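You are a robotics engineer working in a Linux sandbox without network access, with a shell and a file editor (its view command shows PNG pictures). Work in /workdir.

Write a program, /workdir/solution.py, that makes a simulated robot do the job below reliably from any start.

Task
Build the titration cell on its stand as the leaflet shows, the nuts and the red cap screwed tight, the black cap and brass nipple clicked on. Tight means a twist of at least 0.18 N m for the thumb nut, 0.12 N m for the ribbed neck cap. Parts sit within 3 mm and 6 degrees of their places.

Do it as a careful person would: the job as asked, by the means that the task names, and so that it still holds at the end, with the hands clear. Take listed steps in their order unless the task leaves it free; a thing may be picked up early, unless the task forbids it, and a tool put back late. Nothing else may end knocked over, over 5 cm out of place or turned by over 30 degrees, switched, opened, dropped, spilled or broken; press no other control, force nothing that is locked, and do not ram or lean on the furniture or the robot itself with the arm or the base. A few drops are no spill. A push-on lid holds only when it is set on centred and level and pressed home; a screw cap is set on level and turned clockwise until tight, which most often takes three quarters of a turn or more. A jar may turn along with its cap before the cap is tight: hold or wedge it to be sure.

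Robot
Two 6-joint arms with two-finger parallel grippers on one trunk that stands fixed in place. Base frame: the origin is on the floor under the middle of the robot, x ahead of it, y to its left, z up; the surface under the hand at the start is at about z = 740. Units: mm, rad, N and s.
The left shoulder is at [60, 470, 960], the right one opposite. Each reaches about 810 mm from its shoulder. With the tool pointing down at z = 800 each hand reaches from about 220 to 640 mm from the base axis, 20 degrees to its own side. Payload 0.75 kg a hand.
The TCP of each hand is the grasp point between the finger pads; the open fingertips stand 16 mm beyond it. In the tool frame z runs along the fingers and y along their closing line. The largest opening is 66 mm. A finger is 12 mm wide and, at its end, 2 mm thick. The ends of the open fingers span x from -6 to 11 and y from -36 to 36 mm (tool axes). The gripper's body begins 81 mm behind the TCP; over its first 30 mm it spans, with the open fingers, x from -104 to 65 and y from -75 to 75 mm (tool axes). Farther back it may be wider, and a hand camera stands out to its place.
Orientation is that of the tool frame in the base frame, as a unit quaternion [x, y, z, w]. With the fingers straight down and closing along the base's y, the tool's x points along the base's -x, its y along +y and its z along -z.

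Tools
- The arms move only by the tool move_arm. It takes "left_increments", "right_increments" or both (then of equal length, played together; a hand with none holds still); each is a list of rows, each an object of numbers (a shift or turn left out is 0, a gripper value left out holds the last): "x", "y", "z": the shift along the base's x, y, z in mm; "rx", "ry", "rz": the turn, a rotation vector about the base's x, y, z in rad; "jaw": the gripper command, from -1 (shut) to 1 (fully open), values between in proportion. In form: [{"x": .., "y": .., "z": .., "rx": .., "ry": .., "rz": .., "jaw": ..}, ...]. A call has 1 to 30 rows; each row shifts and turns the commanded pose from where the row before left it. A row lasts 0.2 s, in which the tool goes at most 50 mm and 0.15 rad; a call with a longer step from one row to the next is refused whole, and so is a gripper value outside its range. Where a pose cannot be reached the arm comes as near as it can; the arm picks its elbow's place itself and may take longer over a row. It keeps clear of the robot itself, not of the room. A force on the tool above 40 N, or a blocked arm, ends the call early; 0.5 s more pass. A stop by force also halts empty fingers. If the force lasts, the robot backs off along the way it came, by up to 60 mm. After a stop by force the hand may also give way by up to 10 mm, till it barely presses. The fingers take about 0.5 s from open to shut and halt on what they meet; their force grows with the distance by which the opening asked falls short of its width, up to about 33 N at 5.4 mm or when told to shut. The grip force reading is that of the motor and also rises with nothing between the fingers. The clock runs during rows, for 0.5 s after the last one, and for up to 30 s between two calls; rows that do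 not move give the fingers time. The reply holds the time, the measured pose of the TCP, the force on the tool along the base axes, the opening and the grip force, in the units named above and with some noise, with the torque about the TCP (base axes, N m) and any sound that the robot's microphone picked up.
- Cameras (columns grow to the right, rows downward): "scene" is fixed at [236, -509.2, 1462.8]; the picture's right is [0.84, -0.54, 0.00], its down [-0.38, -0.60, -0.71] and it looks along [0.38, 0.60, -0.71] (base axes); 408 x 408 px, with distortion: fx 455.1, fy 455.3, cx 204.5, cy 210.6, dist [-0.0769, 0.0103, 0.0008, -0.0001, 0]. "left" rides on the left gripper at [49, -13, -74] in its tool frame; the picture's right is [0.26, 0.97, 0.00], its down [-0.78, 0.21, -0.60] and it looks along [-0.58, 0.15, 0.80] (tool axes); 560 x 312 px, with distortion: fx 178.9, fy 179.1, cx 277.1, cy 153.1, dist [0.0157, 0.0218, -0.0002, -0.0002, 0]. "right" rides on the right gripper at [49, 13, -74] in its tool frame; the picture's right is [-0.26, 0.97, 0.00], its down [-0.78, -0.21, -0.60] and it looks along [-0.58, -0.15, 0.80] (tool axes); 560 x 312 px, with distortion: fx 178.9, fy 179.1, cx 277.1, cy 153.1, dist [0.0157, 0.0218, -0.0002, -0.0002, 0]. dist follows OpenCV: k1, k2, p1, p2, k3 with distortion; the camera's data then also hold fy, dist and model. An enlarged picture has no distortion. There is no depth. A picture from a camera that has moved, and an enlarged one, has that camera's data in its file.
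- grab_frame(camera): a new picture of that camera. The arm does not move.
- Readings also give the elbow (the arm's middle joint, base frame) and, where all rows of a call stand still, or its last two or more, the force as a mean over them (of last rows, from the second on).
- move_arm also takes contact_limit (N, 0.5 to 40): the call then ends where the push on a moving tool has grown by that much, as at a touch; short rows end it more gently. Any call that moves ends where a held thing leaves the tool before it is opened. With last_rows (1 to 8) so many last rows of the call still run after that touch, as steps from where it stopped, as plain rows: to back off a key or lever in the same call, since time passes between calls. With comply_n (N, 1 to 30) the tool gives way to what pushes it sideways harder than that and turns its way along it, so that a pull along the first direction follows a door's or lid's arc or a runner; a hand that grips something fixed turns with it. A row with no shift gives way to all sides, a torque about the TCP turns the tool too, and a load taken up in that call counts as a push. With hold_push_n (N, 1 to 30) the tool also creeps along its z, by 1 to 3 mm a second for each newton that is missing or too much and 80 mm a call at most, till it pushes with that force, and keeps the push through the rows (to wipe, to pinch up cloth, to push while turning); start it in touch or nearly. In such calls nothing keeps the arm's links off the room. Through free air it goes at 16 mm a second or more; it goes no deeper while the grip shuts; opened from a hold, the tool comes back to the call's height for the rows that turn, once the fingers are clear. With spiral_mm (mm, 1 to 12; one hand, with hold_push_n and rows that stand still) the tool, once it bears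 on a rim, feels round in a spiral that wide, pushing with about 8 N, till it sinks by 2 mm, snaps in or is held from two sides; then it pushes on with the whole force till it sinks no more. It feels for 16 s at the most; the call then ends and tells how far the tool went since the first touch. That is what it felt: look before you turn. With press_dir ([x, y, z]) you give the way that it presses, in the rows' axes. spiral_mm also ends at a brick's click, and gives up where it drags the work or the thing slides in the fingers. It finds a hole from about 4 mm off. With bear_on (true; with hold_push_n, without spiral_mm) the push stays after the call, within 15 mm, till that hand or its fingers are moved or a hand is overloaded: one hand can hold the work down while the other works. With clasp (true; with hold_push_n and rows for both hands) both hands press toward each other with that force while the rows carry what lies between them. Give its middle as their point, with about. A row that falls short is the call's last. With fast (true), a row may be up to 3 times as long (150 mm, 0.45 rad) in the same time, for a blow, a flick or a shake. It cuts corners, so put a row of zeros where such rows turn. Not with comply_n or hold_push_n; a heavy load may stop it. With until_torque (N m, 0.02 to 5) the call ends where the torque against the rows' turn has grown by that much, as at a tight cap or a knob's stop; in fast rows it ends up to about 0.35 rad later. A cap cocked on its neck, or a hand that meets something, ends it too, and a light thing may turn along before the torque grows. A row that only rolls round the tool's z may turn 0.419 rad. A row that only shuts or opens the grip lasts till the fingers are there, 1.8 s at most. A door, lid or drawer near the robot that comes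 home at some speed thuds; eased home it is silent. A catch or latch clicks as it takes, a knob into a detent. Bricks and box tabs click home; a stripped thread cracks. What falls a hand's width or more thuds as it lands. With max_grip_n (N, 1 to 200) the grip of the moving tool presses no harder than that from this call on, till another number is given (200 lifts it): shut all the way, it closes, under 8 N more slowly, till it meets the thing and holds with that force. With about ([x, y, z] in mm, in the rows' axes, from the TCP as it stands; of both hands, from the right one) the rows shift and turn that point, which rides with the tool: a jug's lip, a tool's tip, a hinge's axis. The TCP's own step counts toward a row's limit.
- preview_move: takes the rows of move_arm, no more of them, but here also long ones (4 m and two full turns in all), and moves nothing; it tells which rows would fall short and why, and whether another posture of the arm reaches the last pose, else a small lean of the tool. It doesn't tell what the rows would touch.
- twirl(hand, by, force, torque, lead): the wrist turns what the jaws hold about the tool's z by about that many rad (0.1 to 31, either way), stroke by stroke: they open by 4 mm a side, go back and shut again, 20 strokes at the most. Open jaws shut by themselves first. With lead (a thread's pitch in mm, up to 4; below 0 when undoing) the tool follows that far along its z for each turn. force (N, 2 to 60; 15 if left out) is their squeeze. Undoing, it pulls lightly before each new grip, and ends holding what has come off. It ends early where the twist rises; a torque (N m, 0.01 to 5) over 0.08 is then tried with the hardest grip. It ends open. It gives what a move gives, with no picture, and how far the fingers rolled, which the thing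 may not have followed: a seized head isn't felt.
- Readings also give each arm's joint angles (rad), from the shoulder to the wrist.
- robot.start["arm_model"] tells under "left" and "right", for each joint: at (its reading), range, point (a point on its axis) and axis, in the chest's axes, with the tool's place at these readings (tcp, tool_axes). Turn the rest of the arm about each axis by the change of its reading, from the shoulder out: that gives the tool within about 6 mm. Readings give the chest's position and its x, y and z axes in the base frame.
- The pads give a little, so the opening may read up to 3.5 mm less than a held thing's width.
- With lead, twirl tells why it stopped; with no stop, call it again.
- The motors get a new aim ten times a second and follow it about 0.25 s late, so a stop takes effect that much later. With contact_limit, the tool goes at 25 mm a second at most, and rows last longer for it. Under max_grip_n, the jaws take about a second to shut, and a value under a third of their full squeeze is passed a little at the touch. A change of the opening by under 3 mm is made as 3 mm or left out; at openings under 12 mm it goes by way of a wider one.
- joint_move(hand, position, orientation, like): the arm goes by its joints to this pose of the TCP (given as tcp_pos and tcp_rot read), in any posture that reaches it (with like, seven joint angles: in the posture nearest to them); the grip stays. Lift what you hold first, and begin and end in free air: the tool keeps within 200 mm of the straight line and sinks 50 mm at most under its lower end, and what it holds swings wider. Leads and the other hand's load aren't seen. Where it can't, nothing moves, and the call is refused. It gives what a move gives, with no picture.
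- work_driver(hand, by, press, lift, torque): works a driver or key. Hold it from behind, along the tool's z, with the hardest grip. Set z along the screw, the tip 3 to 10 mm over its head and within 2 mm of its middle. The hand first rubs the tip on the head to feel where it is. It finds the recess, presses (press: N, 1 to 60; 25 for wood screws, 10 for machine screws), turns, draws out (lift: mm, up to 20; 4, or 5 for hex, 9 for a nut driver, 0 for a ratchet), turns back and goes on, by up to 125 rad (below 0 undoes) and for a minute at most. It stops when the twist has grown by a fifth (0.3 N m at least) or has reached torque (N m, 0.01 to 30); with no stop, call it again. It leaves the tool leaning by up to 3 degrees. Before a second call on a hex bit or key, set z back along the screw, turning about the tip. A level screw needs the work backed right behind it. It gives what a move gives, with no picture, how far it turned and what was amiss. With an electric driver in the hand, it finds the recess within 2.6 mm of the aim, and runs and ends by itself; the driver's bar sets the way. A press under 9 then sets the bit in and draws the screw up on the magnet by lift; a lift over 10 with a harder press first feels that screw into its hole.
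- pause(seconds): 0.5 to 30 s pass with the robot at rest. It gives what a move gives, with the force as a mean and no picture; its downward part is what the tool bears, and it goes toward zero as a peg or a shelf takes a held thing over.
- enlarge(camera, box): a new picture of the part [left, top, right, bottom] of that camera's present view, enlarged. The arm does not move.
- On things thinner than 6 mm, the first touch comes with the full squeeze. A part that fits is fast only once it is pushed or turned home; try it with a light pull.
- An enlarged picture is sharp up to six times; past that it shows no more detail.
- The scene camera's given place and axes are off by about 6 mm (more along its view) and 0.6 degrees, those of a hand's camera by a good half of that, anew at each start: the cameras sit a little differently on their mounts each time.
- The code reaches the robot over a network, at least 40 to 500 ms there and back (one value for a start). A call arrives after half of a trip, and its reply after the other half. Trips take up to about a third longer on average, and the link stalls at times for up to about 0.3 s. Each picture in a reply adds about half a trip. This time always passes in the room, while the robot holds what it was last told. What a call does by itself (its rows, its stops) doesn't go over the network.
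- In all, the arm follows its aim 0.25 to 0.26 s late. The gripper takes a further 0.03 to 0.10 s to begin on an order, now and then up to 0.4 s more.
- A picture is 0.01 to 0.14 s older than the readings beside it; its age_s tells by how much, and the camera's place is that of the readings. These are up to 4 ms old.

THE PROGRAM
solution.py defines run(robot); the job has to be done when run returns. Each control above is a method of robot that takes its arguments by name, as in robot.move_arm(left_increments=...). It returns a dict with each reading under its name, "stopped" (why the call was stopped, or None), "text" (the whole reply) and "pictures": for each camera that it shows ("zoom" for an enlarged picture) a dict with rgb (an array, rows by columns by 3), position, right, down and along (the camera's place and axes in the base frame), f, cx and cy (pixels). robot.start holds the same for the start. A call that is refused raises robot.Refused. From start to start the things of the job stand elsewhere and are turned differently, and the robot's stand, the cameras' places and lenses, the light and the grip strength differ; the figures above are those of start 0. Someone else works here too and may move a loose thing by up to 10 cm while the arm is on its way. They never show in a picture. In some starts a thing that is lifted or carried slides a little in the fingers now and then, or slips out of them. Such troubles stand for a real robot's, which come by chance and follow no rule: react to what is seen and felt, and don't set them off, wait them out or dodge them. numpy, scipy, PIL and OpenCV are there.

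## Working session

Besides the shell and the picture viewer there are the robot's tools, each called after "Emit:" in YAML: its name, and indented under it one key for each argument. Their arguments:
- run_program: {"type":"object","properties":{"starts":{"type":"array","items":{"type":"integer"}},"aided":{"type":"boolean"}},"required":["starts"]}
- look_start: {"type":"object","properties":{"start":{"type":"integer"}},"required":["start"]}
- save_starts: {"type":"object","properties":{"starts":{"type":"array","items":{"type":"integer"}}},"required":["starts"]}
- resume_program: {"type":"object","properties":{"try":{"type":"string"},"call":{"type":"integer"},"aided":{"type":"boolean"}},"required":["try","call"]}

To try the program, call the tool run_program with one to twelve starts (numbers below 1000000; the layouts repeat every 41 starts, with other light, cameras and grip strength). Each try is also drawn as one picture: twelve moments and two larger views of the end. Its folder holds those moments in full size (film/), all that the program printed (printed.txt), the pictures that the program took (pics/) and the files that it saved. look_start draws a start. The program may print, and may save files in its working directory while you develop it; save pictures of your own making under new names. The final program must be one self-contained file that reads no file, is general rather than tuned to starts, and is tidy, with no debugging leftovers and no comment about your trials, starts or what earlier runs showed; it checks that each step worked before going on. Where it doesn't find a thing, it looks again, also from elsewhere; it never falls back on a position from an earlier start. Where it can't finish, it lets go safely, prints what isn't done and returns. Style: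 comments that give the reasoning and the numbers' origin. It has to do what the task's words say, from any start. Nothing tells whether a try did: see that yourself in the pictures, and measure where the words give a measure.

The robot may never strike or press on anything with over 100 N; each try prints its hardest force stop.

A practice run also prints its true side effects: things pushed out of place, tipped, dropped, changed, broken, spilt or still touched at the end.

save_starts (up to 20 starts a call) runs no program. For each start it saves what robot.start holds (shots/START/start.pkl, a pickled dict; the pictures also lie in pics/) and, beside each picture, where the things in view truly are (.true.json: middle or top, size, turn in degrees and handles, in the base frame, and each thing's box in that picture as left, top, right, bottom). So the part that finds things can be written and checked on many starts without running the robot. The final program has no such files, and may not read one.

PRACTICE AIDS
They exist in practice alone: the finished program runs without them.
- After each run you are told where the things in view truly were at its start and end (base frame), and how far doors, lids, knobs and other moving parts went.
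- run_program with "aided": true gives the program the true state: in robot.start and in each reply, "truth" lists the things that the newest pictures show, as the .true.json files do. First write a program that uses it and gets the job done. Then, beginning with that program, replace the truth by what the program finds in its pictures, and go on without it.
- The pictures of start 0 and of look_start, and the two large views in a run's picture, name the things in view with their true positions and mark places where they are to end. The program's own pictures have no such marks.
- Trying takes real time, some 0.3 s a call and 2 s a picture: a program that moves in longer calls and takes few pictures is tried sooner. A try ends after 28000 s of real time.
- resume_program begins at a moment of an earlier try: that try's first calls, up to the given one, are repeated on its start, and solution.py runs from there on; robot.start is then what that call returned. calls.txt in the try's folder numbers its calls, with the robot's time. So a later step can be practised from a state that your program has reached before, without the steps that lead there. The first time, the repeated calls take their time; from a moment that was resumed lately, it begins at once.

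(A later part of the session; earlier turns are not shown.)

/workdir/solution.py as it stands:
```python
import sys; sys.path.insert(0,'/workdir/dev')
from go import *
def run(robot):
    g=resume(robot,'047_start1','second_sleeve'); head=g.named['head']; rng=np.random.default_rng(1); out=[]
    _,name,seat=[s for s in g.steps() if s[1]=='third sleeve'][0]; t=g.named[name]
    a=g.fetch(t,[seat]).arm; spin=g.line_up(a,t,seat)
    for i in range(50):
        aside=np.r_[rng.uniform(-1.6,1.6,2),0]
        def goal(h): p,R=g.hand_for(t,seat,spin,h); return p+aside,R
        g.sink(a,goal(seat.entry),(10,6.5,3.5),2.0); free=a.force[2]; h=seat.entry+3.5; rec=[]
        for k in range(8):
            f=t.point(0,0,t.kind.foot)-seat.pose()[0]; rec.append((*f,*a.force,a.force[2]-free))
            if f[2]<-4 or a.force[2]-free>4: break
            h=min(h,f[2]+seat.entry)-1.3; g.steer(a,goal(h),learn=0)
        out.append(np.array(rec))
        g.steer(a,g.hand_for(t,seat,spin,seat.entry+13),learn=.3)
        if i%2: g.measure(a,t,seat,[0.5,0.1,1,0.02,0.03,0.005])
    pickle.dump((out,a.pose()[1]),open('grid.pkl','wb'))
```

```bash
cd /workdir; cat src/82_fasten.py src/90_job.py
```

```text
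# ----------------------------------------------------------------------------
# Fastening: screwing tight and pressing home.
# ----------------------------------------------------------------------------

class Fitter(Hands):
    STROKE = 2.7      # the last joint turns to 3.05 rad either way

    def upright(self, arm, seat):
        """The pose of a hand that stands on the seat's axis, at the start of a
        stroke, with its tips 7.5 mm over the seat: clear of it, and on the
        part both before and after its way down the thread."""
        p = seat.pose()[0] + (7.5 + 16) * EZ
        q = arm.solve(p, tool(bearing(p - arm.shoulder), 0))
        if q is None:
            raise Trouble("the %s hand cannot stand over the thread" % arm.side)
        return arm.pose(np.r_[q[:5], -arm.sign * self.STROKE])

    def centre(self, arm, goal):
        """A hand that is some mm off the axis swings the part round in a circle, and the stand walks."""
        for _ in range(3):
            if norm((arm.pose()[0] - goal[0]) * [1, 1, 0.4]) > 2.3:
                self.steer(arm, raised(goal, 20), 6)
                self.reach(arm, goal, 1.5)
                arm.relax()
                self.log("  centred", arm.pose()[0] - goal[0])

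    def twist(self, arm, torque):
        """Turns on in small steps. True once the mean of three readings, whose noise is
        0.03 N m, shows the torque; False if the stroke ends or the grip slips first."""
        def felt(by):
            return arm.roll(arm.sign * arm.aim[5] + by, 0.1)[arm.side + "_torque"][2]

        reading, gap = felt(0), arm.gap
        while not (reading > torque - 0.03 and np.mean([reading, felt(0), felt(0)]) >= torque):
            self.log("   twist", reading, arm.force, arm.gap)
            if arm.sign * arm.aim[5] > self.STROKE + 0.15 or arm.gap < gap - 2:
                return False
            reading = felt(0.05)
        self.log("   twist", reading, arm.force, arm.gap)
        return True

    def stroke(self, arm, thing, height, torque):
        """Grips a part that stands so high on its thread, and turns it on. True if it is tight."""
        arm.jaw(0)
        if abs(arm.gap - thing.kind.grip.width) > 3:
            return False
        # A stop comes 0.35 s late, so the last two turns go slowly: at 0.07 rad
        # to a row the cap, which firms by 1.5 N m per rad, gains 0.18 N m meanwhile.
        snug = arm.roll(self.STROKE, 0.4 if height > 2.5 else 0.07, until_torque=0.1)["stopped"]
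        self.log("  snug", arm.gap, arm.sign * arm.q[5], bool(snug))
        return bool(snug) and self.twist(arm, torque)

    def screw_on(self, thing, seat, torque):
        """Sets a part on the start of its thread and turns it until it is tight."""
        if not self.place(thing, seat, seat.entry - 2.5):
            return False
        arm, stand = self.arms[self.effort(seat.pose()[0] + 25 * EZ, 0).argmin()], self.named["stand"]
        wide, tight = thing.kind.grip.width + 12, False
        self.park(arm.other)
        self.go(arm, arm.solve(*raised(self.upright(arm, seat), 36)), jaw=wide)
        # A nut takes about seven strokes and the cap three.
        for _ in range(14):
            stand.loosen([2, 2, 0, 0, 0, 0.015])
            thing.loosen([0, 0, 1.5, 0, 0, 0])
            if not self.see(arm.camera, thing, seat.base):
                raise Hitch("it is not where it was")
            goal, height = self.upright(arm, seat), thing.p[2] - seat.at[2]
            self.log("stroke", height, arm.pose()[0] - goal[0], arm.force, stand.p)
            if tight and height < 2.5:
                break
            self.centre(arm, goal)
            if tight:
                # Stiff while still high, it sits cocked; a stroke backward lets it drop level.
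                arm.roll(self.STROKE, 0.4)
                arm.jaw(0)
                arm.roll(-self.STROKE, 0.2)
            tight = not tight and self.stroke(arm, thing, height, torque)
            self.log("  turned", arm.gap, arm.sign * arm.q[5], tight)
            arm.jaw(wide)
            arm.roll(-self.STROKE, 0.4)
        self.rise(arm, 35)
        return tight and self.seated(thing, seat, [arm.camera], 2.5)

    def press(self, thing, grip):
        """Presses on a part with shut fingertips, as pads that only hold it by its
        sides slide before it snaps. Returns the arm."""
        _, arm, hand = max(((ease - 8 * tilt, arm, hand) for arm in self.arms for tilt in self.TILTS[:4]
                            for ease, hand in self.grasps(arm, thing, grip, tilt, 35)), key=lambda way: way[0])
        self.park(arm.other)
        self.go(arm, arm.solve(*raised(compose(thing.pose(), hand), 30)), jaw=16)
        thing.loosen([0.5, 0.5, 0, 0, 0, 0])
        self.expect(arm.camera, thing)
        goal = compose(thing.pose(), hand)
        self.sink(arm, goal, (16, 10, 6, 2.5), 1.2)
        arm.jaw(0)
        self.steer(arm, goal, learn=0)
        # The task gives 6 to 30 N for a push fit; the robot stops at 40. The
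        # joints' friction takes up to half of the force that is asked for.
        for force in range(2, 62, 4):
            if arm.snapped or arm.force[2] > 33 or arm.bear(arm.solve(*goal), force)["stopped"]:
                break
            self.log("   bear", force, arm.pose()[0] - goal[0], arm.force, arm.gap)
        arm.relax()
        arm.jaw(16)
        self.rise(arm, 30)
        return arm

    def click_on(self, thing, seat, grip):
        """Sets a part on its pin and presses it until it is heard to snap. Its catch
        takes anywhere in the last 2 mm, so the height alone does not tell."""
        if not any(arm.snapped for arm in self.arms):
            if not self.place(thing, seat, 4.0, 3.0):
                return False
        if not any(arm.snapped for arm in self.arms):
            self.seated(thing, seat, [self.press(thing, grip).camera], 4.0)
        return any(arm.snapped for arm in self.arms)


# ----------------------------------------------------------------------------
# The job.
# ----------------------------------------------------------------------------

class Job(Fitter):
    def __init__(self, robot):
        super().__init__(robot)
        self.to_do = [*POCKETS, *LOOSE, *HOLES]

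    # --- when something is amiss ---

    def confirm(self, thing):
        """Looks at the stand, the tray or the rack from above. If it is not where it was,
        its outline is sought as far as it may have been moved, which is 10 cm."""
        p, R = thing.p, thing.R
        family, middle = [t for t in self.family(thing) if t in self.things], thing.point(0, 0, thing.kind.top / 2)
        thing.loosen([3, 3, 0, 0, 0, 0.03])
        for view in self.overlook(middle, thing.kind.radius + 15, tilt=0.45, distance=300):
            if self.fit(view, *family):
                return
        guesses = [(None, p, rz(angle) @ R) for angle in np.arange(-0.75, 0.8, 0.15)]
        for swung in (0, 0.6, -0.6):
            for view in self.overlook(middle, thing.kind.radius + 110, None, swung, 0.3, distance=360):
                if self.try_out(view, thing, guesses, [35, 35, 0.05, 0, 0, 0.05]):
                    return
        thing.put(None, p, R, lying_spread(thing.kind, R))
        self.find(thing)

    def stuck_in(self, thing, base, at, entry):
        """Looks whether a thing sits in a seat or a pocket, perhaps high or leaning."""
        leans = [np.eye(3)] + [turn(size * rz(k * np.pi / 3)[0]) for size in (0.25, 0.5) for k in range(6)]
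        foot, last = thing.kind.foot * EZ, thing.pose()
        turned = rz(bearing(base.pose()[1].T @ last[1][:, 0]))
        guesses = ([(base, at + foot - W @ foot, W @ turned) for W in leans]
                   + [(base, at + height * EZ, turned) for height in np.linspace(0, entry, 2 + int(entry / 8))[1:]])
        middle = base.point(*at + (thing.kind.top + entry) / 2 * EZ)
        for swung in (0, 0.7, -0.7):
            for view in self.overlook(middle, thing.body().size + 12, None, swung, 0.5, distance=190 + thing.body().size):
                if self.try_out(view, thing, guesses, [1.5, 1.5, 3, 0.07, 0.07, 0]):
                    return True
                thing.put(None, *last, np.zeros(6))
        return False

    def recover(self, thing, seat):
        """Finds out how things stand after a hitch: whether the stand is still in its
        place, how the thing is held, or else where it has got to."""
        stand, holder = self.named["stand"], next((arm for arm in self.arms if thing.parent is arm and arm.held), None)
        for arm in self.arms:
            if arm is not holder:
                arm.let_go()
        if holder or thing is stand:
            self.confirm(stand)
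            if holder and not self.refit(holder, thing):
                self.put_down(thing)
            return
        # What was let go near its pocket or its seat has most likely dropped into that.
        last, rest = thing.pose(), [t for t in self.things if t is not thing]
        slots = [slot for slot in (thing.home, seat) if slot and not lean(slot.R)
                 and norm((slot.pose()[0] - last[0])[:2]) < 40]
        if thing.parent in self.arms:
            self.things = rest
            thing.put(None, *last, np.zeros(6))
        self.confirm(stand)
        self.things = rest
        self.save("lost")
        for slot in slots:
            if slot is thing.home:
                self.confirm(slot.base)
            if self.stuck_in(thing, slot.base, slot.at, slot.entry):
                self.things.append(thing)
                return
        self.find(thing, fallen=True)

    def persist(self, thing, seat, step):
        """Does a step until it tells that it has worked."""
        hitch = None
        for _ in range(8):
            try:
                if hitch:
                    self.recover(thing, seat)
                hitch = None
                if step():
                    return
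                self.log("AGAIN", thing.name)
            except Hitch as new:
                self.log("LOST", thing.name, new)
                hitch = new
        raise Trouble("the %s does not come right: %s" % (thing.name, hitch or "it is not as it should be"))

    # --- the stand's place ---

    def workplace(self, stand):
        """Screwing needs an upright hand, which cannot reach the middle of the bench.
        Returns the nearest place for the stand where it can, and what lies in the way."""
        home, R = stand.pose()
        screws = [R @ (*at, 190) for at in (*POSTS, NECK)]
        foot = STAND.skin[STAND.skin[:, 2] < 12][::2] @ R.T
        others = [(t, t.body()) for t in self.things if t.parent is None and t is not stand]

        places = []
        for x, y in itertools.product(range(360, 540, 10), range(0, 170, 10)):
            p = np.array([x, y, TABLE])
            cost = (sum(self.effort(p + at, 0).min() for at in screws)
                    + self.effort(p + 150 * EZ, 0.1).min()       # one hand reaches into the cup,
                    + self.effort(p + 200 * EZ, 0.6).max())      # and both reach the top of the cell
            places.append((cost + 0.02 * norm(p - home), p))
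        best = 100, None, None
        for cost, p in sorted(places, key=lambda place: place[0]):
            if cost < best[0]:
                swept = np.vstack([foot + at for at in np.linspace(home, p, 2 + int(norm(p - home) / 20))[1:]])
                near = [t for t, body in others if body.clearance(swept, 20) < 20]
                cost += sum(4 if t.name in LOOSE else np.inf for t in near)
                best = min(best, (cost, p, near), key=lambda place: place[0])
        self.log("workplace", best[0], home, best[1], [t.name for t in best[2] or ()])
        if best[1] is None:
            raise Trouble("there is no place for the stand within reach")
        return best[1:]

    def drag(self, stand, place):
        """Slides the stand by the wall of its ring, which is low enough not to tip it."""
        _, arm, hand = max(((min(ease, self.ease(room, compose((place, stand.R), hand), 10, 50)) - 2 * tilt, room.arm, hand)
                            for room in [Room(self, arm, self.things, alone=True) for arm in self.arms]
                            for tilt in self.TILTS for ease, hand in self.grasps(room.arm, stand, STAND.grip, tilt, 50)),
                           key=lambda way: way[0])
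        self.grasp(arm, stand, STAND.grip, hand)
        goal = compose((place, stand.R), hand)
        # The stand's friction is about 14 N; a pull that is too strong would carry it too far.
        for force in range(9, 30, 3):
            short = (goal[0] - arm.pose()[0]) * [1, 1, 0]
            self.log("   drag", force, short, arm.force)
            if short @ unit(place - stand.p) < 4:
                break
            self.steer(arm, goal, 6, learn=0, push=force * unit(short))
        arm.relax()
        arm.jaw(STAND.grip.width + 10)
        stand.put(None, np.r_[(arm.pose()[0] - stand.R @ hand[0])[:2], TABLE], stand.R, [4, 4, 0.05, 0, 0, 0.1])
        self.rise(arm, 50)
        self.confirm(stand)
        self.log("dragged", stand.p - place, bearing(stand.R[:, 0]) / DEG)

    def pull_near(self, stand):
        place, in_the_way = self.workplace(stand)
        track = [Body(STAND.solids, p, stand.R) for p in np.linspace(stand.p, place, 4)]
        for thing in in_the_way:
            self.persist(thing, None, lambda: self.put_down(thing, track) or True)
        if norm(stand.p - place) > 12:
            self.drag(stand, place)
        return norm(stand.p - place) <= 12

    # --- the steps ---

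    def lay_in(self, bar, seat):
        """The stir bar is to lie in the cup, along the line of the posts. It is let go
        36 mm over the bottom, which is as deep in the cup as the fingers can reach."""
        cup, drop = seat.base, 36
        along = bearing(cup.pose()[1].T @ self.named["stand"].R[:, 0])
        turns = [rz(along + end) @ ry(side * np.pi / 2) for end in (0, np.pi) for side in (1, -1)]
        way = self.fetch(bar, [Seat(cup, seat.at + drop * EZ - R[:, 2] * bar.kind.top / 2, seat.entry + 4 - drop, R,
                                    keyed=True, play=4) for R in turns])
        arm, over = way.arm, way.seat
        spin = self.line_up(arm, bar, over)
        self.sink(arm, self.hand_for(bar, over, spin, 0), (over.entry, 20, 10, 4, 0), 1.0)
        self.log("bar at", cup.body().local(bar.point(0, 0, 12.5)), arm.force)
        arm.jaw(bar.kind.grip.width + over.play)
        bar.put(cup, over.at - drop * EZ, over.R, [5, 5, 0.05, 0, 0, 0.2])
        self.rise(arm, over.entry + 10)
        for view in self.overlook(cup.point(0, 0, 20), 30, arm, distance=230):
            self.fit(view, bar, cup)
        self.log("SEATED bar", (bar.point(0, 0, 12.5) - cup.pose()[0]) @ self.named["stand"].R, wrap(2 * (bearing(bar.R[:, 2]) - along)) / 2 / DEG)
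        return True

    def steps(self):
        """The leaflet's steps 2 to 11: what to do with which part, its seat, and more.
        The entries are the lengths by which two parts overlap."""
        t = self.named
        stand, cup, head = t["stand"], t["cup"], t["head"]
        for ordinal, at in zip(("first", "second"), POSTS):
            yield self.place, ordinal + " spacer", Seat(stand, (*at, 40), 107)
        yield self.place, "cup", Seat(stand, (0, 0, 40), 12)
        # The bar goes in before the gasket narrows the cup's mouth.
        yield self.lay_in, "stir bar", Seat(cup, (0, 0, 7.5), 68, ry(np.pi / 2))
        yield self.place, "gasket", Seat(cup, (0, 0, 75), 6.2)
        yield self.place, "head", Seat(stand, (0, 0, 119.6), 27.4, keyed=True)
        # The torques leave 0.1 N m for the reading's noise and the wrist's own friction.
        for ordinal, at in zip(("first", "second"), POSTS):
            yield self.screw_on, ordinal + " nut", Seat(stand, (*at, 133.6), 13.4), 0.3
        yield self.place, "septum", Seat(head, (*NECK, 28), 9.6)
        yield self.screw_on, "red cap", Seat(head, (*NECK, 17), 16), 0.22
        # The red cap bars the right hand from the yellow port, which therefore gets
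        # the sleeve that is nearest to the left hand.
        sleeves = {"yellow": "first sleeve", "blue": "second sleeve", "green": "third sleeve"}
        for colour, name in sleeves.items():
            yield self.place, name, Seat(head, (*PORTS[colour], 14), 12.5)
        # The far ports come first, so that the hand need not reach over tall parts.
        for name, colour in (("generator", "blue"), ("indicator", "yellow"), ("gas inlet", "green")):
            yield self.place, name, Seat(t[sleeves[colour]], (0, 0, 8.5), -t[name].kind.foot)
        yield self.click_on, "nipple", Seat(t["gas inlet"], (0, 0, 19.7), 8), Grip((12.7, 25), 5.8)
        yield self.click_on, "black cap", Seat(t["indicator"], (0, 0, 23.8), 8), Grip((17, 21), 6)
        yield self.place, "bead tube", Seat(t["generator"], (0, 0, 27), 11)
        yield self.place, "stopper", Seat(t["bead tube"], (0, 0, 47.3), 10)

    def fit_part(self, do, name, seat, *more):
        thing = self.named[name]
        self.left.snapped = self.right.snapped = False
        self.persist(thing, seat, lambda: do(thing, seat, *more))
        self.to_do.remove(name)

    def work(self):
        self.survey()
        stand = self.named["stand"]
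        self.persist(stand, None, lambda: self.pull_near(stand))
        for step in self.steps():
            self.fit_part(*step)

    def withdraw(self):
        """Sets down what a hand still holds, and takes both hands clear."""
        for thing in self.things:
            if thing.parent in self.arms and thing.parent.held:
                with contextlib.suppress(Trouble):
                    self.put_down(thing)
        for arm in self.arms:
            with contextlib.suppress(Trouble):
                arm.let_go()
                self.park(arm)


def run(robot):
    job = Job(robot)
    try:
        job.work()
        print("The titration cell is built.")
    except (Trouble, np.linalg.LinAlgError) as trouble:
        print("Stopped, because %s. Not fitted: %s." % (trouble, ", ".join(job.to_do)))
    job.withdraw()
```

```bash
cd /workdir; cat dev/land.py dev/tries.py dev/sm.py dev/go.py dev/build.py
```

```text
import sys,glob,re,numpy as np,cv2
ENT={'sleeve':12.5,'septum':9.6}
pts={}
for d in sorted(glob.glob('/workdir/runs/%s*'%sys.argv[1])):
    name=None
    for l in open(d+'/log.txt'):
        m=re.search(r'plan (\w+ sleeve|septum).*?(left|right)',l)
        if m: side=m[2]
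        m=re.search(r'SAVED (\w+)_over',l)
        if m:
            name=m[1] if m[1].split('_')[-1] in ENT else None; att=0; rec=[]; continue
        if not name: continue
        m=re.search(r'lower (\S+) (\S+) \[(.*?)\]',l)
        if m: rec.append((float(m[2]),np.array(m[3].split(),float)))
        elif rec and re.match(r'\d+\.\d+ ',l):
            e=ENT[name.split('_')[-1]]; ok=rec[-1][0]<e-2.5
            aside=np.array([np.cos(2.4*att),np.sin(2.4*att)])*.5*max(att-1,0)**.5
            near=[r for r in rec if r[0]<e+.7]
            if near: pts.setdefault((name,side),[]).append((*(near[0][1][:2]+aside),ok,att))
            att+=1; rec=[]
            if ok: name=None
ims=[]
for k,v in sorted(pts.items()):
    im=np.full((300,300,3),255,np.uint8); S=45
    for r in (1,2,3): cv2.circle(im,(150,150),r*S,(200,200,200),1)
    for x,y,ok,att in v: cv2.circle(im,(int(150+x*S),int(150-y*S)),4,(0,160,0) if ok else (0,0,255),-1 if att==0 else 1)
    cv2.putText(im,'%s %s %d/%d'%(*k,sum(p[2] for p in v),len(v)),(3,14),0,.5,(0,0,0),1); ims.append(im)
ims+=[ims[0]*0]*(-len(ims)%4)
cv2.imwrite('/tmp/m.png',np.vstack([np.hstack(ims[i:i+4]) for i in range(0,len(ims),4)]))
import sys,glob,re,collections
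T=collections.defaultdict(list)
for pat in sys.argv[1:]:
  for d in sorted(glob.glob('/workdir/runs/%s*'%pat),key=lambda d:int(d.split('start')[-1])):
    cur=None
    for l in open(d+'/log.txt'):
        m=re.search(r'SAVED (\w+)_over',l)
        if m: cur=m.group(1); n=0; was=False
        elif cur:
            low=' lower ' in l
            if low and not was: n+=1
            if 'TEXT' not in l: was=low
            if re.search('SEATED|LOST|FAILED',l): T[cur].append(n); cur=None
for k,v in T.items(): print(k,*v)
import sys,glob,re
for d in sorted(glob.glob('/workdir/runs/%s*'%sys.argv[1]),key=lambda d:(d.split('/')[-1][:3],int(d.split('start')[-1]))):
    last=None; out=[]; notes=[]; tw=[]; plan=None
    for l in open(d+'/log.txt'):
        w=l.split()
        if not w: continue
        if 'SAVED' in l and '_over' not in l and w[2]!='lost':
            n=int(w[0]); c=n-(last or n); last=n
            usual={'first_nut':105,'second_nut':105,'red_cap':85,'nipple':70,'black_cap':70,'stir_bar':75}.get(w[2],52)
            if c>usual or notes: out.append('%s@%d(%d)%s'%(w[2],n,c,' '+'; '.join(notes) if notes else ''))
            notes=[]
        elif re.search(r' (AGAIN|LOST|FAILED|NOTE)',l): notes.append(' '.join(w)[:70].replace(' Traceback (most recent call last):',''))
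        elif 'SEATED bar' in l: notes.append(l.split('SEATED')[1].strip())
        elif ' twist ' in l: tw.append(w[2])
        elif ' turned ' in l and tw: notes.append('T'+str(max(tw))+'/%d'%len(tw)); tw=[]
        elif 'TEXT' in l and not re.search('torque grew|heard: snap$|stops so far',l.strip()): notes.append(' '.join(w)[:70]) if sum('TEXT' in x for x in notes)<2 else None
        elif ' plan ' in l and (l.count('(')!=1 or '(-' in l): notes.append(' '.join(w[1:]).replace("'",'').replace(', ',','))
    print(d.split('/')[-1],' | '.join(out))
from harness import *
import traceback,glob,re
class Rig(Dev,Job):
    stop=None
    def save(s,name):
        Dev.save(s,name.replace(' ','_'))
        if name==s.stop: raise KeyboardInterrupt
    def work(s):
        if not hasattr(s,'done'): s.done=[]
        if not hasattr(s,'to_do'): s.to_do=[n for n in [*POCKETS,*LOOSE,*HOLES] if n not in s.done]
        if not s.done:
            s.survey(); s.done.append('survey'); s.save('survey')
        stand=s.named['stand']
        if 'stand' not in s.done:
            s.persist(stand,None,lambda: s.pull_near(stand)); s.done.append('stand'); s.save('stand')
        for step in s.steps():
            if step[1] not in s.done:
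                s.fit_part(*step); s.done.append(step[1]); s.save(step[1])
        s.withdraw()
def homes(g):
    for t in g.named.values():
        if isinstance(t.home,tuple): t.home=Seat(*t.home,6 if t.home[0].name=='tray' else -t.kind.foot)
def resume(robot,run,name):
    d=glob.glob('/workdir/runs/%s'%run)[0]; n=int(re.findall(r'SAVED %s call (\d+)'%name,open(d+'/log.txt').read())[-1])
    g=restore(d+'/state_%s.pkl'%name,robot,n)
    kinds={'stand':STAND,'tray':TRAY,'rack':RACK,'leaflet':LEAFLET,**LOOSE,**{k:v[0] for k,v in {**POCKETS,**HOLES}.items()}}
    for k,t in g.named.items(): t.kind=kinds[k]
    homes(g)
    return g
def go(robot,stop=None,state=None):
    if state: g=resume(robot,*state)
    else: g=Rig(Log(robot))
    g.stop=stop
    try: g.work(); print('ALL DONE')
    except KeyboardInterrupt: print('stopped after',stop)
    except Exception as e:
        g.log('FAILED',traceback.format_exc()); g.save('failed'); print('FAILED after',g.done[-1:],repr(e)); g.withdraw()
    g.log('cpu',time.process_time())
    return g
import glob,sys,re
def text(upto='99'):
    return ''.join(open(f).read() for f in sorted(glob.glob('/workdir/src/*.py')) if f.split('/')[-1][:2]<=upto)
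def final():
    return ''.join(l for l in text().splitlines(True) if not re.match(r'\s*self\.(log|save)\(',l))
if __name__=='__main__':
    open('/workdir/dev/core.py','w').write(text())
    if len(sys.argv)>1: open('/workdir/solution.py','w').write(final()); compile(final(),'solution.py','exec')
```

```bash
cd /workdir; cat dev/kin.py dev/harness.py | head -120; grep -n -A28 "SAVED third_sleeve_over" runs/047_start4*/log.txt runs/047_start18/log.txt 2>/dev/null | cut -c1-170 | head -50
```

```text
import numpy as np, pickle
from scipy.spatial.transform import Rotation as Rot
def rx(a): c,s=np.cos(a),np.sin(a); return np.array([[1,0,0],[0,c,-s],[0,s,c]])
def ry(a): c,s=np.cos(a),np.sin(a); return np.array([[c,0,s],[0,1,0],[-s,0,c]])
def rz(a): c,s=np.cos(a),np.sin(a); return np.array([[c,-s,0],[s,c,0],[0,0,1]])
UP=305.85; FORE=300.0; HAND=199.8; BEND=0.19597
EZ=np.array([0,0,1.])
def wrap(a): return (a+np.pi)%(2*np.pi)-np.pi
class Kin:
    def __init__(s,side,start):
        s.side=side; s.s=1 if side=='right' else -1
        m=start['arm_model'][side]
        s.S=np.array(m['point'][1])+start['chest position']
        s.q0=np.delete(m['at'],2); s.lim=np.delete(m['range'],2,0)
    def fk(s,q,full=False):
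        A=rz(s.s*q[0]); E=s.S+A@ry(q[1]+BEND)@EZ*UP
        B=A@ry(q[1]+q[2]); W=E+B@EZ*FORE
        C=B@rz(s.s*q[3]); R=C@ry(q[4])@rz(s.s*q[5]); p=W+R[:,2]*HAND
        if not full: return p,R
        ax=np.array([s.s*EZ,A[:,1],A[:,1],s.s*B[:,2],C[:,1],s.s*R[:,2]])
        pt=np.array([s.S,s.S,E,W,W,W])
        J=np.vstack([np.cross(ax,p-pt).T,ax.T])
        return p,R,J,E,W
    def ik(s,p,R,near=None):
        W=p-R[:,2]*HAND-s.S; r=np.hypot(W[0],W[1]); d=np.linalg.norm(W)
        c=(d*d-UP*UP-FORE*FORE)/(2*UP*FORE)
        if c>0.9995: return None
        e=np.arccos(c); az=np.arctan2(W[1],W[0])
        a=np.arctan2(r,W[2])-np.arctan2(FORE*np.sin(e),UP+FORE*np.cos(e))
        M=(rz(az)@ry(a+e)).T@R
        q5=np.arccos(np.clip(M[2,2],-1,1)); q4=np.arctan2(M[1,2],M[0,2]); q6=np.arctan2(M[2,1],-M[2,0])
        q=np.array([s.s*az,a-BEND,e+BEND,s.s*q4,q5,s.s*q6])
        if abs(q[3])>np.pi/2: q[3]=wrap(q[3]+np.pi); q[4]=-q[4]; q[5]=wrap(q[5]+np.pi)
        return q
def tool(az,tilt,roll=0.):
    """fingers pointing down, swung out by tilt toward azimuth az"""
    return rz(az)@ry(np.pi-tilt)@rz(roll)
class Log:
    def __init__(s,robot):
        s.r=robot; s.start=robot.start; s.Refused=robot.Refused; s.n=0; s.f=open('log.pkl','wb'); s.note={}
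        s.dump('start',{},robot.start)
    def dump(s,name,k,r):
        d={a:b for a,b in r.items() if a not in('pictures',)}
        d['pictures']={c:{a:b for a,b in p.items() if a!='rgb'} for c,p in r.get('pictures',{}).items()}
        pickle.dump((s.n,name,k,d,dict(s.note)),s.f); s.f.flush()
    def __getattr__(s,name):
        def f(**k):
            s.n+=1
            r=getattr(s.r,name)(**k); s.dump(name,k,r); return r
        return f
def load(d):
    f=open(d+'/log.pkl','rb'); o=[]
    while True:
        try: o.append(pickle.load(f))
        except EOFError: return o
class Arm(Kin):
    def __init__(s,robot,side):
        super().__init__(side,robot.start); s.r=robot; s.qc=s.q0.copy(); s.last=robot.start
    def rows(s,qs):
        out=[]; p0,R0=s.fk(s.qc)
        for q in qs:
            p,R=s.fk(q); d=p-p0; w=Rot.from_matrix(R@R0.T).as_rotvec()
            out.append(dict(zip(('x','y','z','rx','ry','rz'),map(float,np.r_[d,w])))); p0,R0=p,R
        s.qc=np.array(qs[-1]); return out
    def play(s,qs,jaw=None,**k):
        for i in range(0,len(qs),30):
            rows=s.rows(qs[i:i+30])
            if jaw is not None: rows[0]['jaw']=jaw
            s.r.note[s.side+'_qc']=s.qc.copy()
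            s.last=s.r.move_arm(**{s.side+'_increments':rows},**k)
            if s.last['stopped']: print('STOP',s.last['stopped'])
            if 'out of reach' in s.last['text']:
                print('REACH',s.r.n,[v for a,v in s.last.items() if 'reach' in a]); jm(s,*s.fk(readq(s,s.last))); break
        return s.last
    def goq(s,q,jaw=None,hold=0):
        n=1
        while True:
            qs=[s.qc+(q-s.qc)*i/n for i in range(n+1)]; P=[s.fk(a) for a in qs]
            if all(np.linalg.norm(a[0]-b[0])<40 and Rot.from_matrix(a[1]@b[1].T).magnitude()<0.14 for a,b in zip(P,P[1:])): break
            n+=1
        return s.play(qs[1:]+[q]*hold,jaw)
    def go(s,p,R,jaw=None,hold=0):
        q=s.ik(np.array(p,float),R)
        if q is None: print('unreachable',p); return None
        return s.goq(q,jaw,hold)
def readq(k,r):
    q=np.delete(r[k.side+'_joint angles'],2).astype(float)
    p,R,J,_,_=k.fk(q,True)
    A=np.vstack([np.eye(6)/0.0004,J[:3]/0.08]); b=np.r_[np.zeros(6),(np.array(r[k.side+'_tcp_pos'])-p)/0.08]
    return q+np.linalg.lstsq(A,b,rcond=None)[0]
def jm(a,p,R):
    a.qc=a.ik(np.array(p,float),R); a.r.note[a.side+'_qc']=a.qc.copy()
    a.last=a.r.joint_move(hand=a.side,position=list(map(float,p)),orientation=Rot.from_matrix(R).as_quat().tolist(),like=np.insert(a.qc,2,0).tolist())
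def campose(k,r):
    p=np.array(r[k.side+'_tcp_pos']); R=Rot.from_quat(r[k.side+'_tcp_rot']).as_matrix()
    s=k.s
    C=np.array([[-0.2567*s,0.9665,0],[-0.7752,-0.2059*s,-0.5973],[-0.5773,-0.1533*s,0.802]])
    return p+R@np.array([49,13*s,-73.7]), C@R.T
def zoom(arm,P,rad,cam=None):
    r=arm.r
    if cam=='scene':
        p=r.start['pictures']['scene']; c=p['position']; C=np.array([p['right'],p['down'],p['along']]); asp=1
    else:
        cam=arm.side; p=r.start['pictures'][cam]; c,C=campose(arm,arm.last); asp=560/312
    v=C@(np.array(P)-c); x=v[:2]/v[2]; r2=x@x; x=x*(1+p['dist'][0]*r2+p['dist'][1]*r2*r2)
    u=p['f']*x+[p['cx'],p['cy']]; h=p['f']*rad/v[2]
    H,W=p['rgb'].shape[:2]; h=min(h,H/2); u=np.clip(u,[h*asp,h],[W-h*asp,H-h])
    try: return r.enlarge(camera=cam,box=[max(0,float(u[0]-h*asp)),max(0,float(u[1]-h)),min(W,float(u[0]+h*asp)),min(H,float(u[1]+h))])['pictures']['zoom']
    except r.Refused as e: print('refused',e)
def truth(r):
    T={}
    for t in r.start['truth']: T.setdefault(t['name'],[]).append(t)
    return T

def viewpose(arm,P,tilt,dist,daz=0.,roll=0.,off=-0.5):
    """TCP pose from which the hand camera sees P at dist, off (tan) above the picture's middle"""
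    P=np.array(P,float); az=np.arctan2(*(P-arm.S)[1::-1])+daz; R=tool(az,tilt,roll); s=arm.s
    C=np.array([[-0.2567*s,0.9665,0],[-0.7752,-0.2059*s,-0.5973],[-0.5773,-0.1533*s,0.802]])
    d=C.T@np.array([0,off,1.]); d/=np.linalg.norm(d)
    return P-R@(np.array([49,13*s,-73.7])+d*dist),R
runs/047_start46/log.txt:759:850 SAVED third_sleeve_over call 850
runs/047_start46/log.txt-760-851    sink 10.0 [-1.6  0.7  3.3] [ 4.7  6.8 -0.5]
runs/047_start46/log.txt-761-852    sink 6.5 [-0.   0.2 -0.5] [0.5 1.1 2. ]
runs/047_start46/log.txt-762-853    sink 3.5 [-0.1  0.4 -0.5] [0.  0.6 1.3]
runs/047_start46/log.txt-763-854    lower 13.5 13.1 [-0.1 -0.4 -0.4] [-0.3  0.   1.8]
runs/047_start46/log.txt-764-855    lower 11.1 9.1 [ 0.8 -1.4 -2. ] [0.2 1.7 1.3]
runs/047_start46/log.txt-765-856    lower 7.1 6.9 [-0.1 -0.3 -0.1] [1.  0.5 1.3]
runs/047_start46/log.txt-766-857    lower 4.9 5.4 [-0.2 -0.2  0.5] [ 0.4 -1.1  3.2]
runs/047_start46/log.txt-767-858    lower 2.9 2.8 [-0.4 -0.4 -0.1] [1.9 0.7 1.5]
runs/047_start46/log.txt-768-859    lower 0.8 0.4 [-0.1 -0.3 -0.4] [-4.3 -6.   0.3]
runs/047_start46/log.txt-769-860    lower -1.6 0.1 [0.4 0.  1.6] [-0.4 -3.5  6.2]
runs/047_start46/log.txt-770-861    lower -3.6 0.3 [0.7 0.1 3.9] [-0.8 -4.1  8.2]
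runs/047_start46/log.txt-771-864.253 left third sleeve 0.66 0.65 0.74 [151 392   6] d [-0.4  2.   0.9] [-0.2 -0.2  0. ] 0.84s
runs/047_start46/log.txt-772-865.254 right third sleeve 0.65 0.71 0.00 [ 95 284   0] d [ 0.5 -0.9 -0.4] [-0.2  0.1 -0. ] 0.41s
runs/047_start46/log.txt-773-865 SEATED third sleeve [-0.7  0.3  0.3] 0.33
runs/047_start46/log.txt-774-865 SAVED third_sleeve call 865
runs/047_start46/log.txt-775-865 plan generator (10, 'right', 41)
runs/047_start46/log.txt-776-869.255 right generator 0.73 [122] d [ 0.1 -0.1  0.1] [-0.1 -0.4  0. ] 0.38s
runs/047_start46/log.txt-777-871.256 right generator 0.73 [119] d [-0.1  0.  -0.3] [0.  0.1 0. ] 0.20s
runs/047_start46/log.txt-778-872    sink 12.0 [0.  0.5 0.2] [0.4 0.6 2.3]
runs/047_start46/log.txt-779-873    sink 7.0 [-0.2 -0.2  1.6] [ 0.  -0.5  1.5]
runs/047_start46/log.txt-780-874    sink 3.0 [-1.3 -0.7 -1.6] [-5.4 -3.8  0.6]
runs/047_start46/log.txt-781-876 grasped generator 18.00 18.80 [ 0.2 -0.1  0.5] [-3.3 -2.2  1.5]
runs/047_start46/log.txt-782-877 lifted 18.00 [ 1.1 -1.2 -3.9]
runs/047_start46/log.txt-783-877 plan generator (12, 'right', 41)
runs/047_start46/log.txt-784-882.257 left second sleeve 0.75 0.71 0.76 [49 95 12] d [-0.1 -0.3  0. ] [ 0.  0. -0.] 0.97s
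runs/047_start46/log.txt-785-882.258 left generator 0.63 [105] d [-0.8  0.6 -0.1] [ 1.2  0.7 -0.1] 0.14s
runs/047_start46/log.txt-786-883.259 right second sleeve 0.00 0.61 0.78 [ 0 11 10] d [-0.  -0.1 -0. ] [-0.  0. -0.] 0.10s
runs/047_start46/log.txt-787-883.260 right generator 0.70 [108] d [ 0.2 -0.2 -0.1] [-0.9 -0.2  0. ] 0.12s
--
runs/047_start47/log.txt:693:775 SAVED third_sleeve_over call 775
runs/047_start47/log.txt-694-776    sink 10.0 [-0.3 -0.9 -0.4] [5.5 7.4 0.9]
runs/047_start47/log.txt-695-777    sink 6.5 [ 0.1 -0.6 -0.1] [0.6 1.8 1.2]
runs/047_start47/log.txt-696-778    sink 3.5 [-0.5  0.6  1.4] [0.9 0.9 2.8]
runs/047_start47/log.txt-697-779    lower 14.0 11.7 [-0.2  0.  -2.3] [-4.8 -5.5 -1.3]
runs/047_start47/log.txt-698-780    lower 9.7 11.6 [ 0.2 -0.   2. ] [ 2.7  4.3 -0.8]
runs/047_start47/log.txt-699-781    lower 7.7 8.1 [-0.6  0.3  0.4] [0.5 1.1 1.5]
runs/047_start47/log.txt-700-782    lower 5.7 5.5 [-0.2  0.1 -0.2] [-0.1  0.1  1.7]
runs/047_start47/log.txt-701-783    lower 3.5 3.4 [ 0.2  0.3 -0.1] [0.6 0.9 1.4]
runs/047_start47/log.txt-702-784    lower 1.4 0.9 [ 0.2  0.2 -0.5] [-1.9 -1.8  2.3]
runs/047_start47/log.txt-703-785    lower -1.1 0.8 [0.6 0.5 1.9] [1.2 1.3 7.1]
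runs/047_start47/log.txt-704-786    lower -3.1 0.5 [0.8 0.6 3.6] [-0.7 -1.3 10.9]
runs/047_start47/log.txt-705-789.232 left third sleeve 0.64 0.61 0.76 [135 396   6] d [0.2 1.9 0.8] [-0.2 -0.3  0. ] 1.03s
runs/047_start47/log.txt-706-790.233 right third sleeve 0.65 0.71 0.76 [158 324  23] d [ 0.5 -1.7 -0.6] [-0.3  0.2 -0. ] 0.69s
runs/047_start47/log.txt-707-790 SEATED third sleeve [0.3 0.6 0.3] 0.50
runs/047_start47/log.txt-708-790 SAVED third_sleeve call 790
runs/047_start47/log.txt-709-790 plan generator (11, 'right', 28)
runs/047_start47/log.txt-710-794.234 right generator 0.69 [127] d [0.7 1.4 0.2] [-0.2  0.  -0. ] 0.11s
runs/047_start47/log.txt-711-796.235 right generator 0.65 [133] d [ 0.   0.2 -0.8] [-0.3 -0.2  0. ] 0.11s
runs/047_start47/log.txt-712-797    sink 12.0 [-0.5  0.2 -1.1] [-0.3 -0.1  1.5]
```

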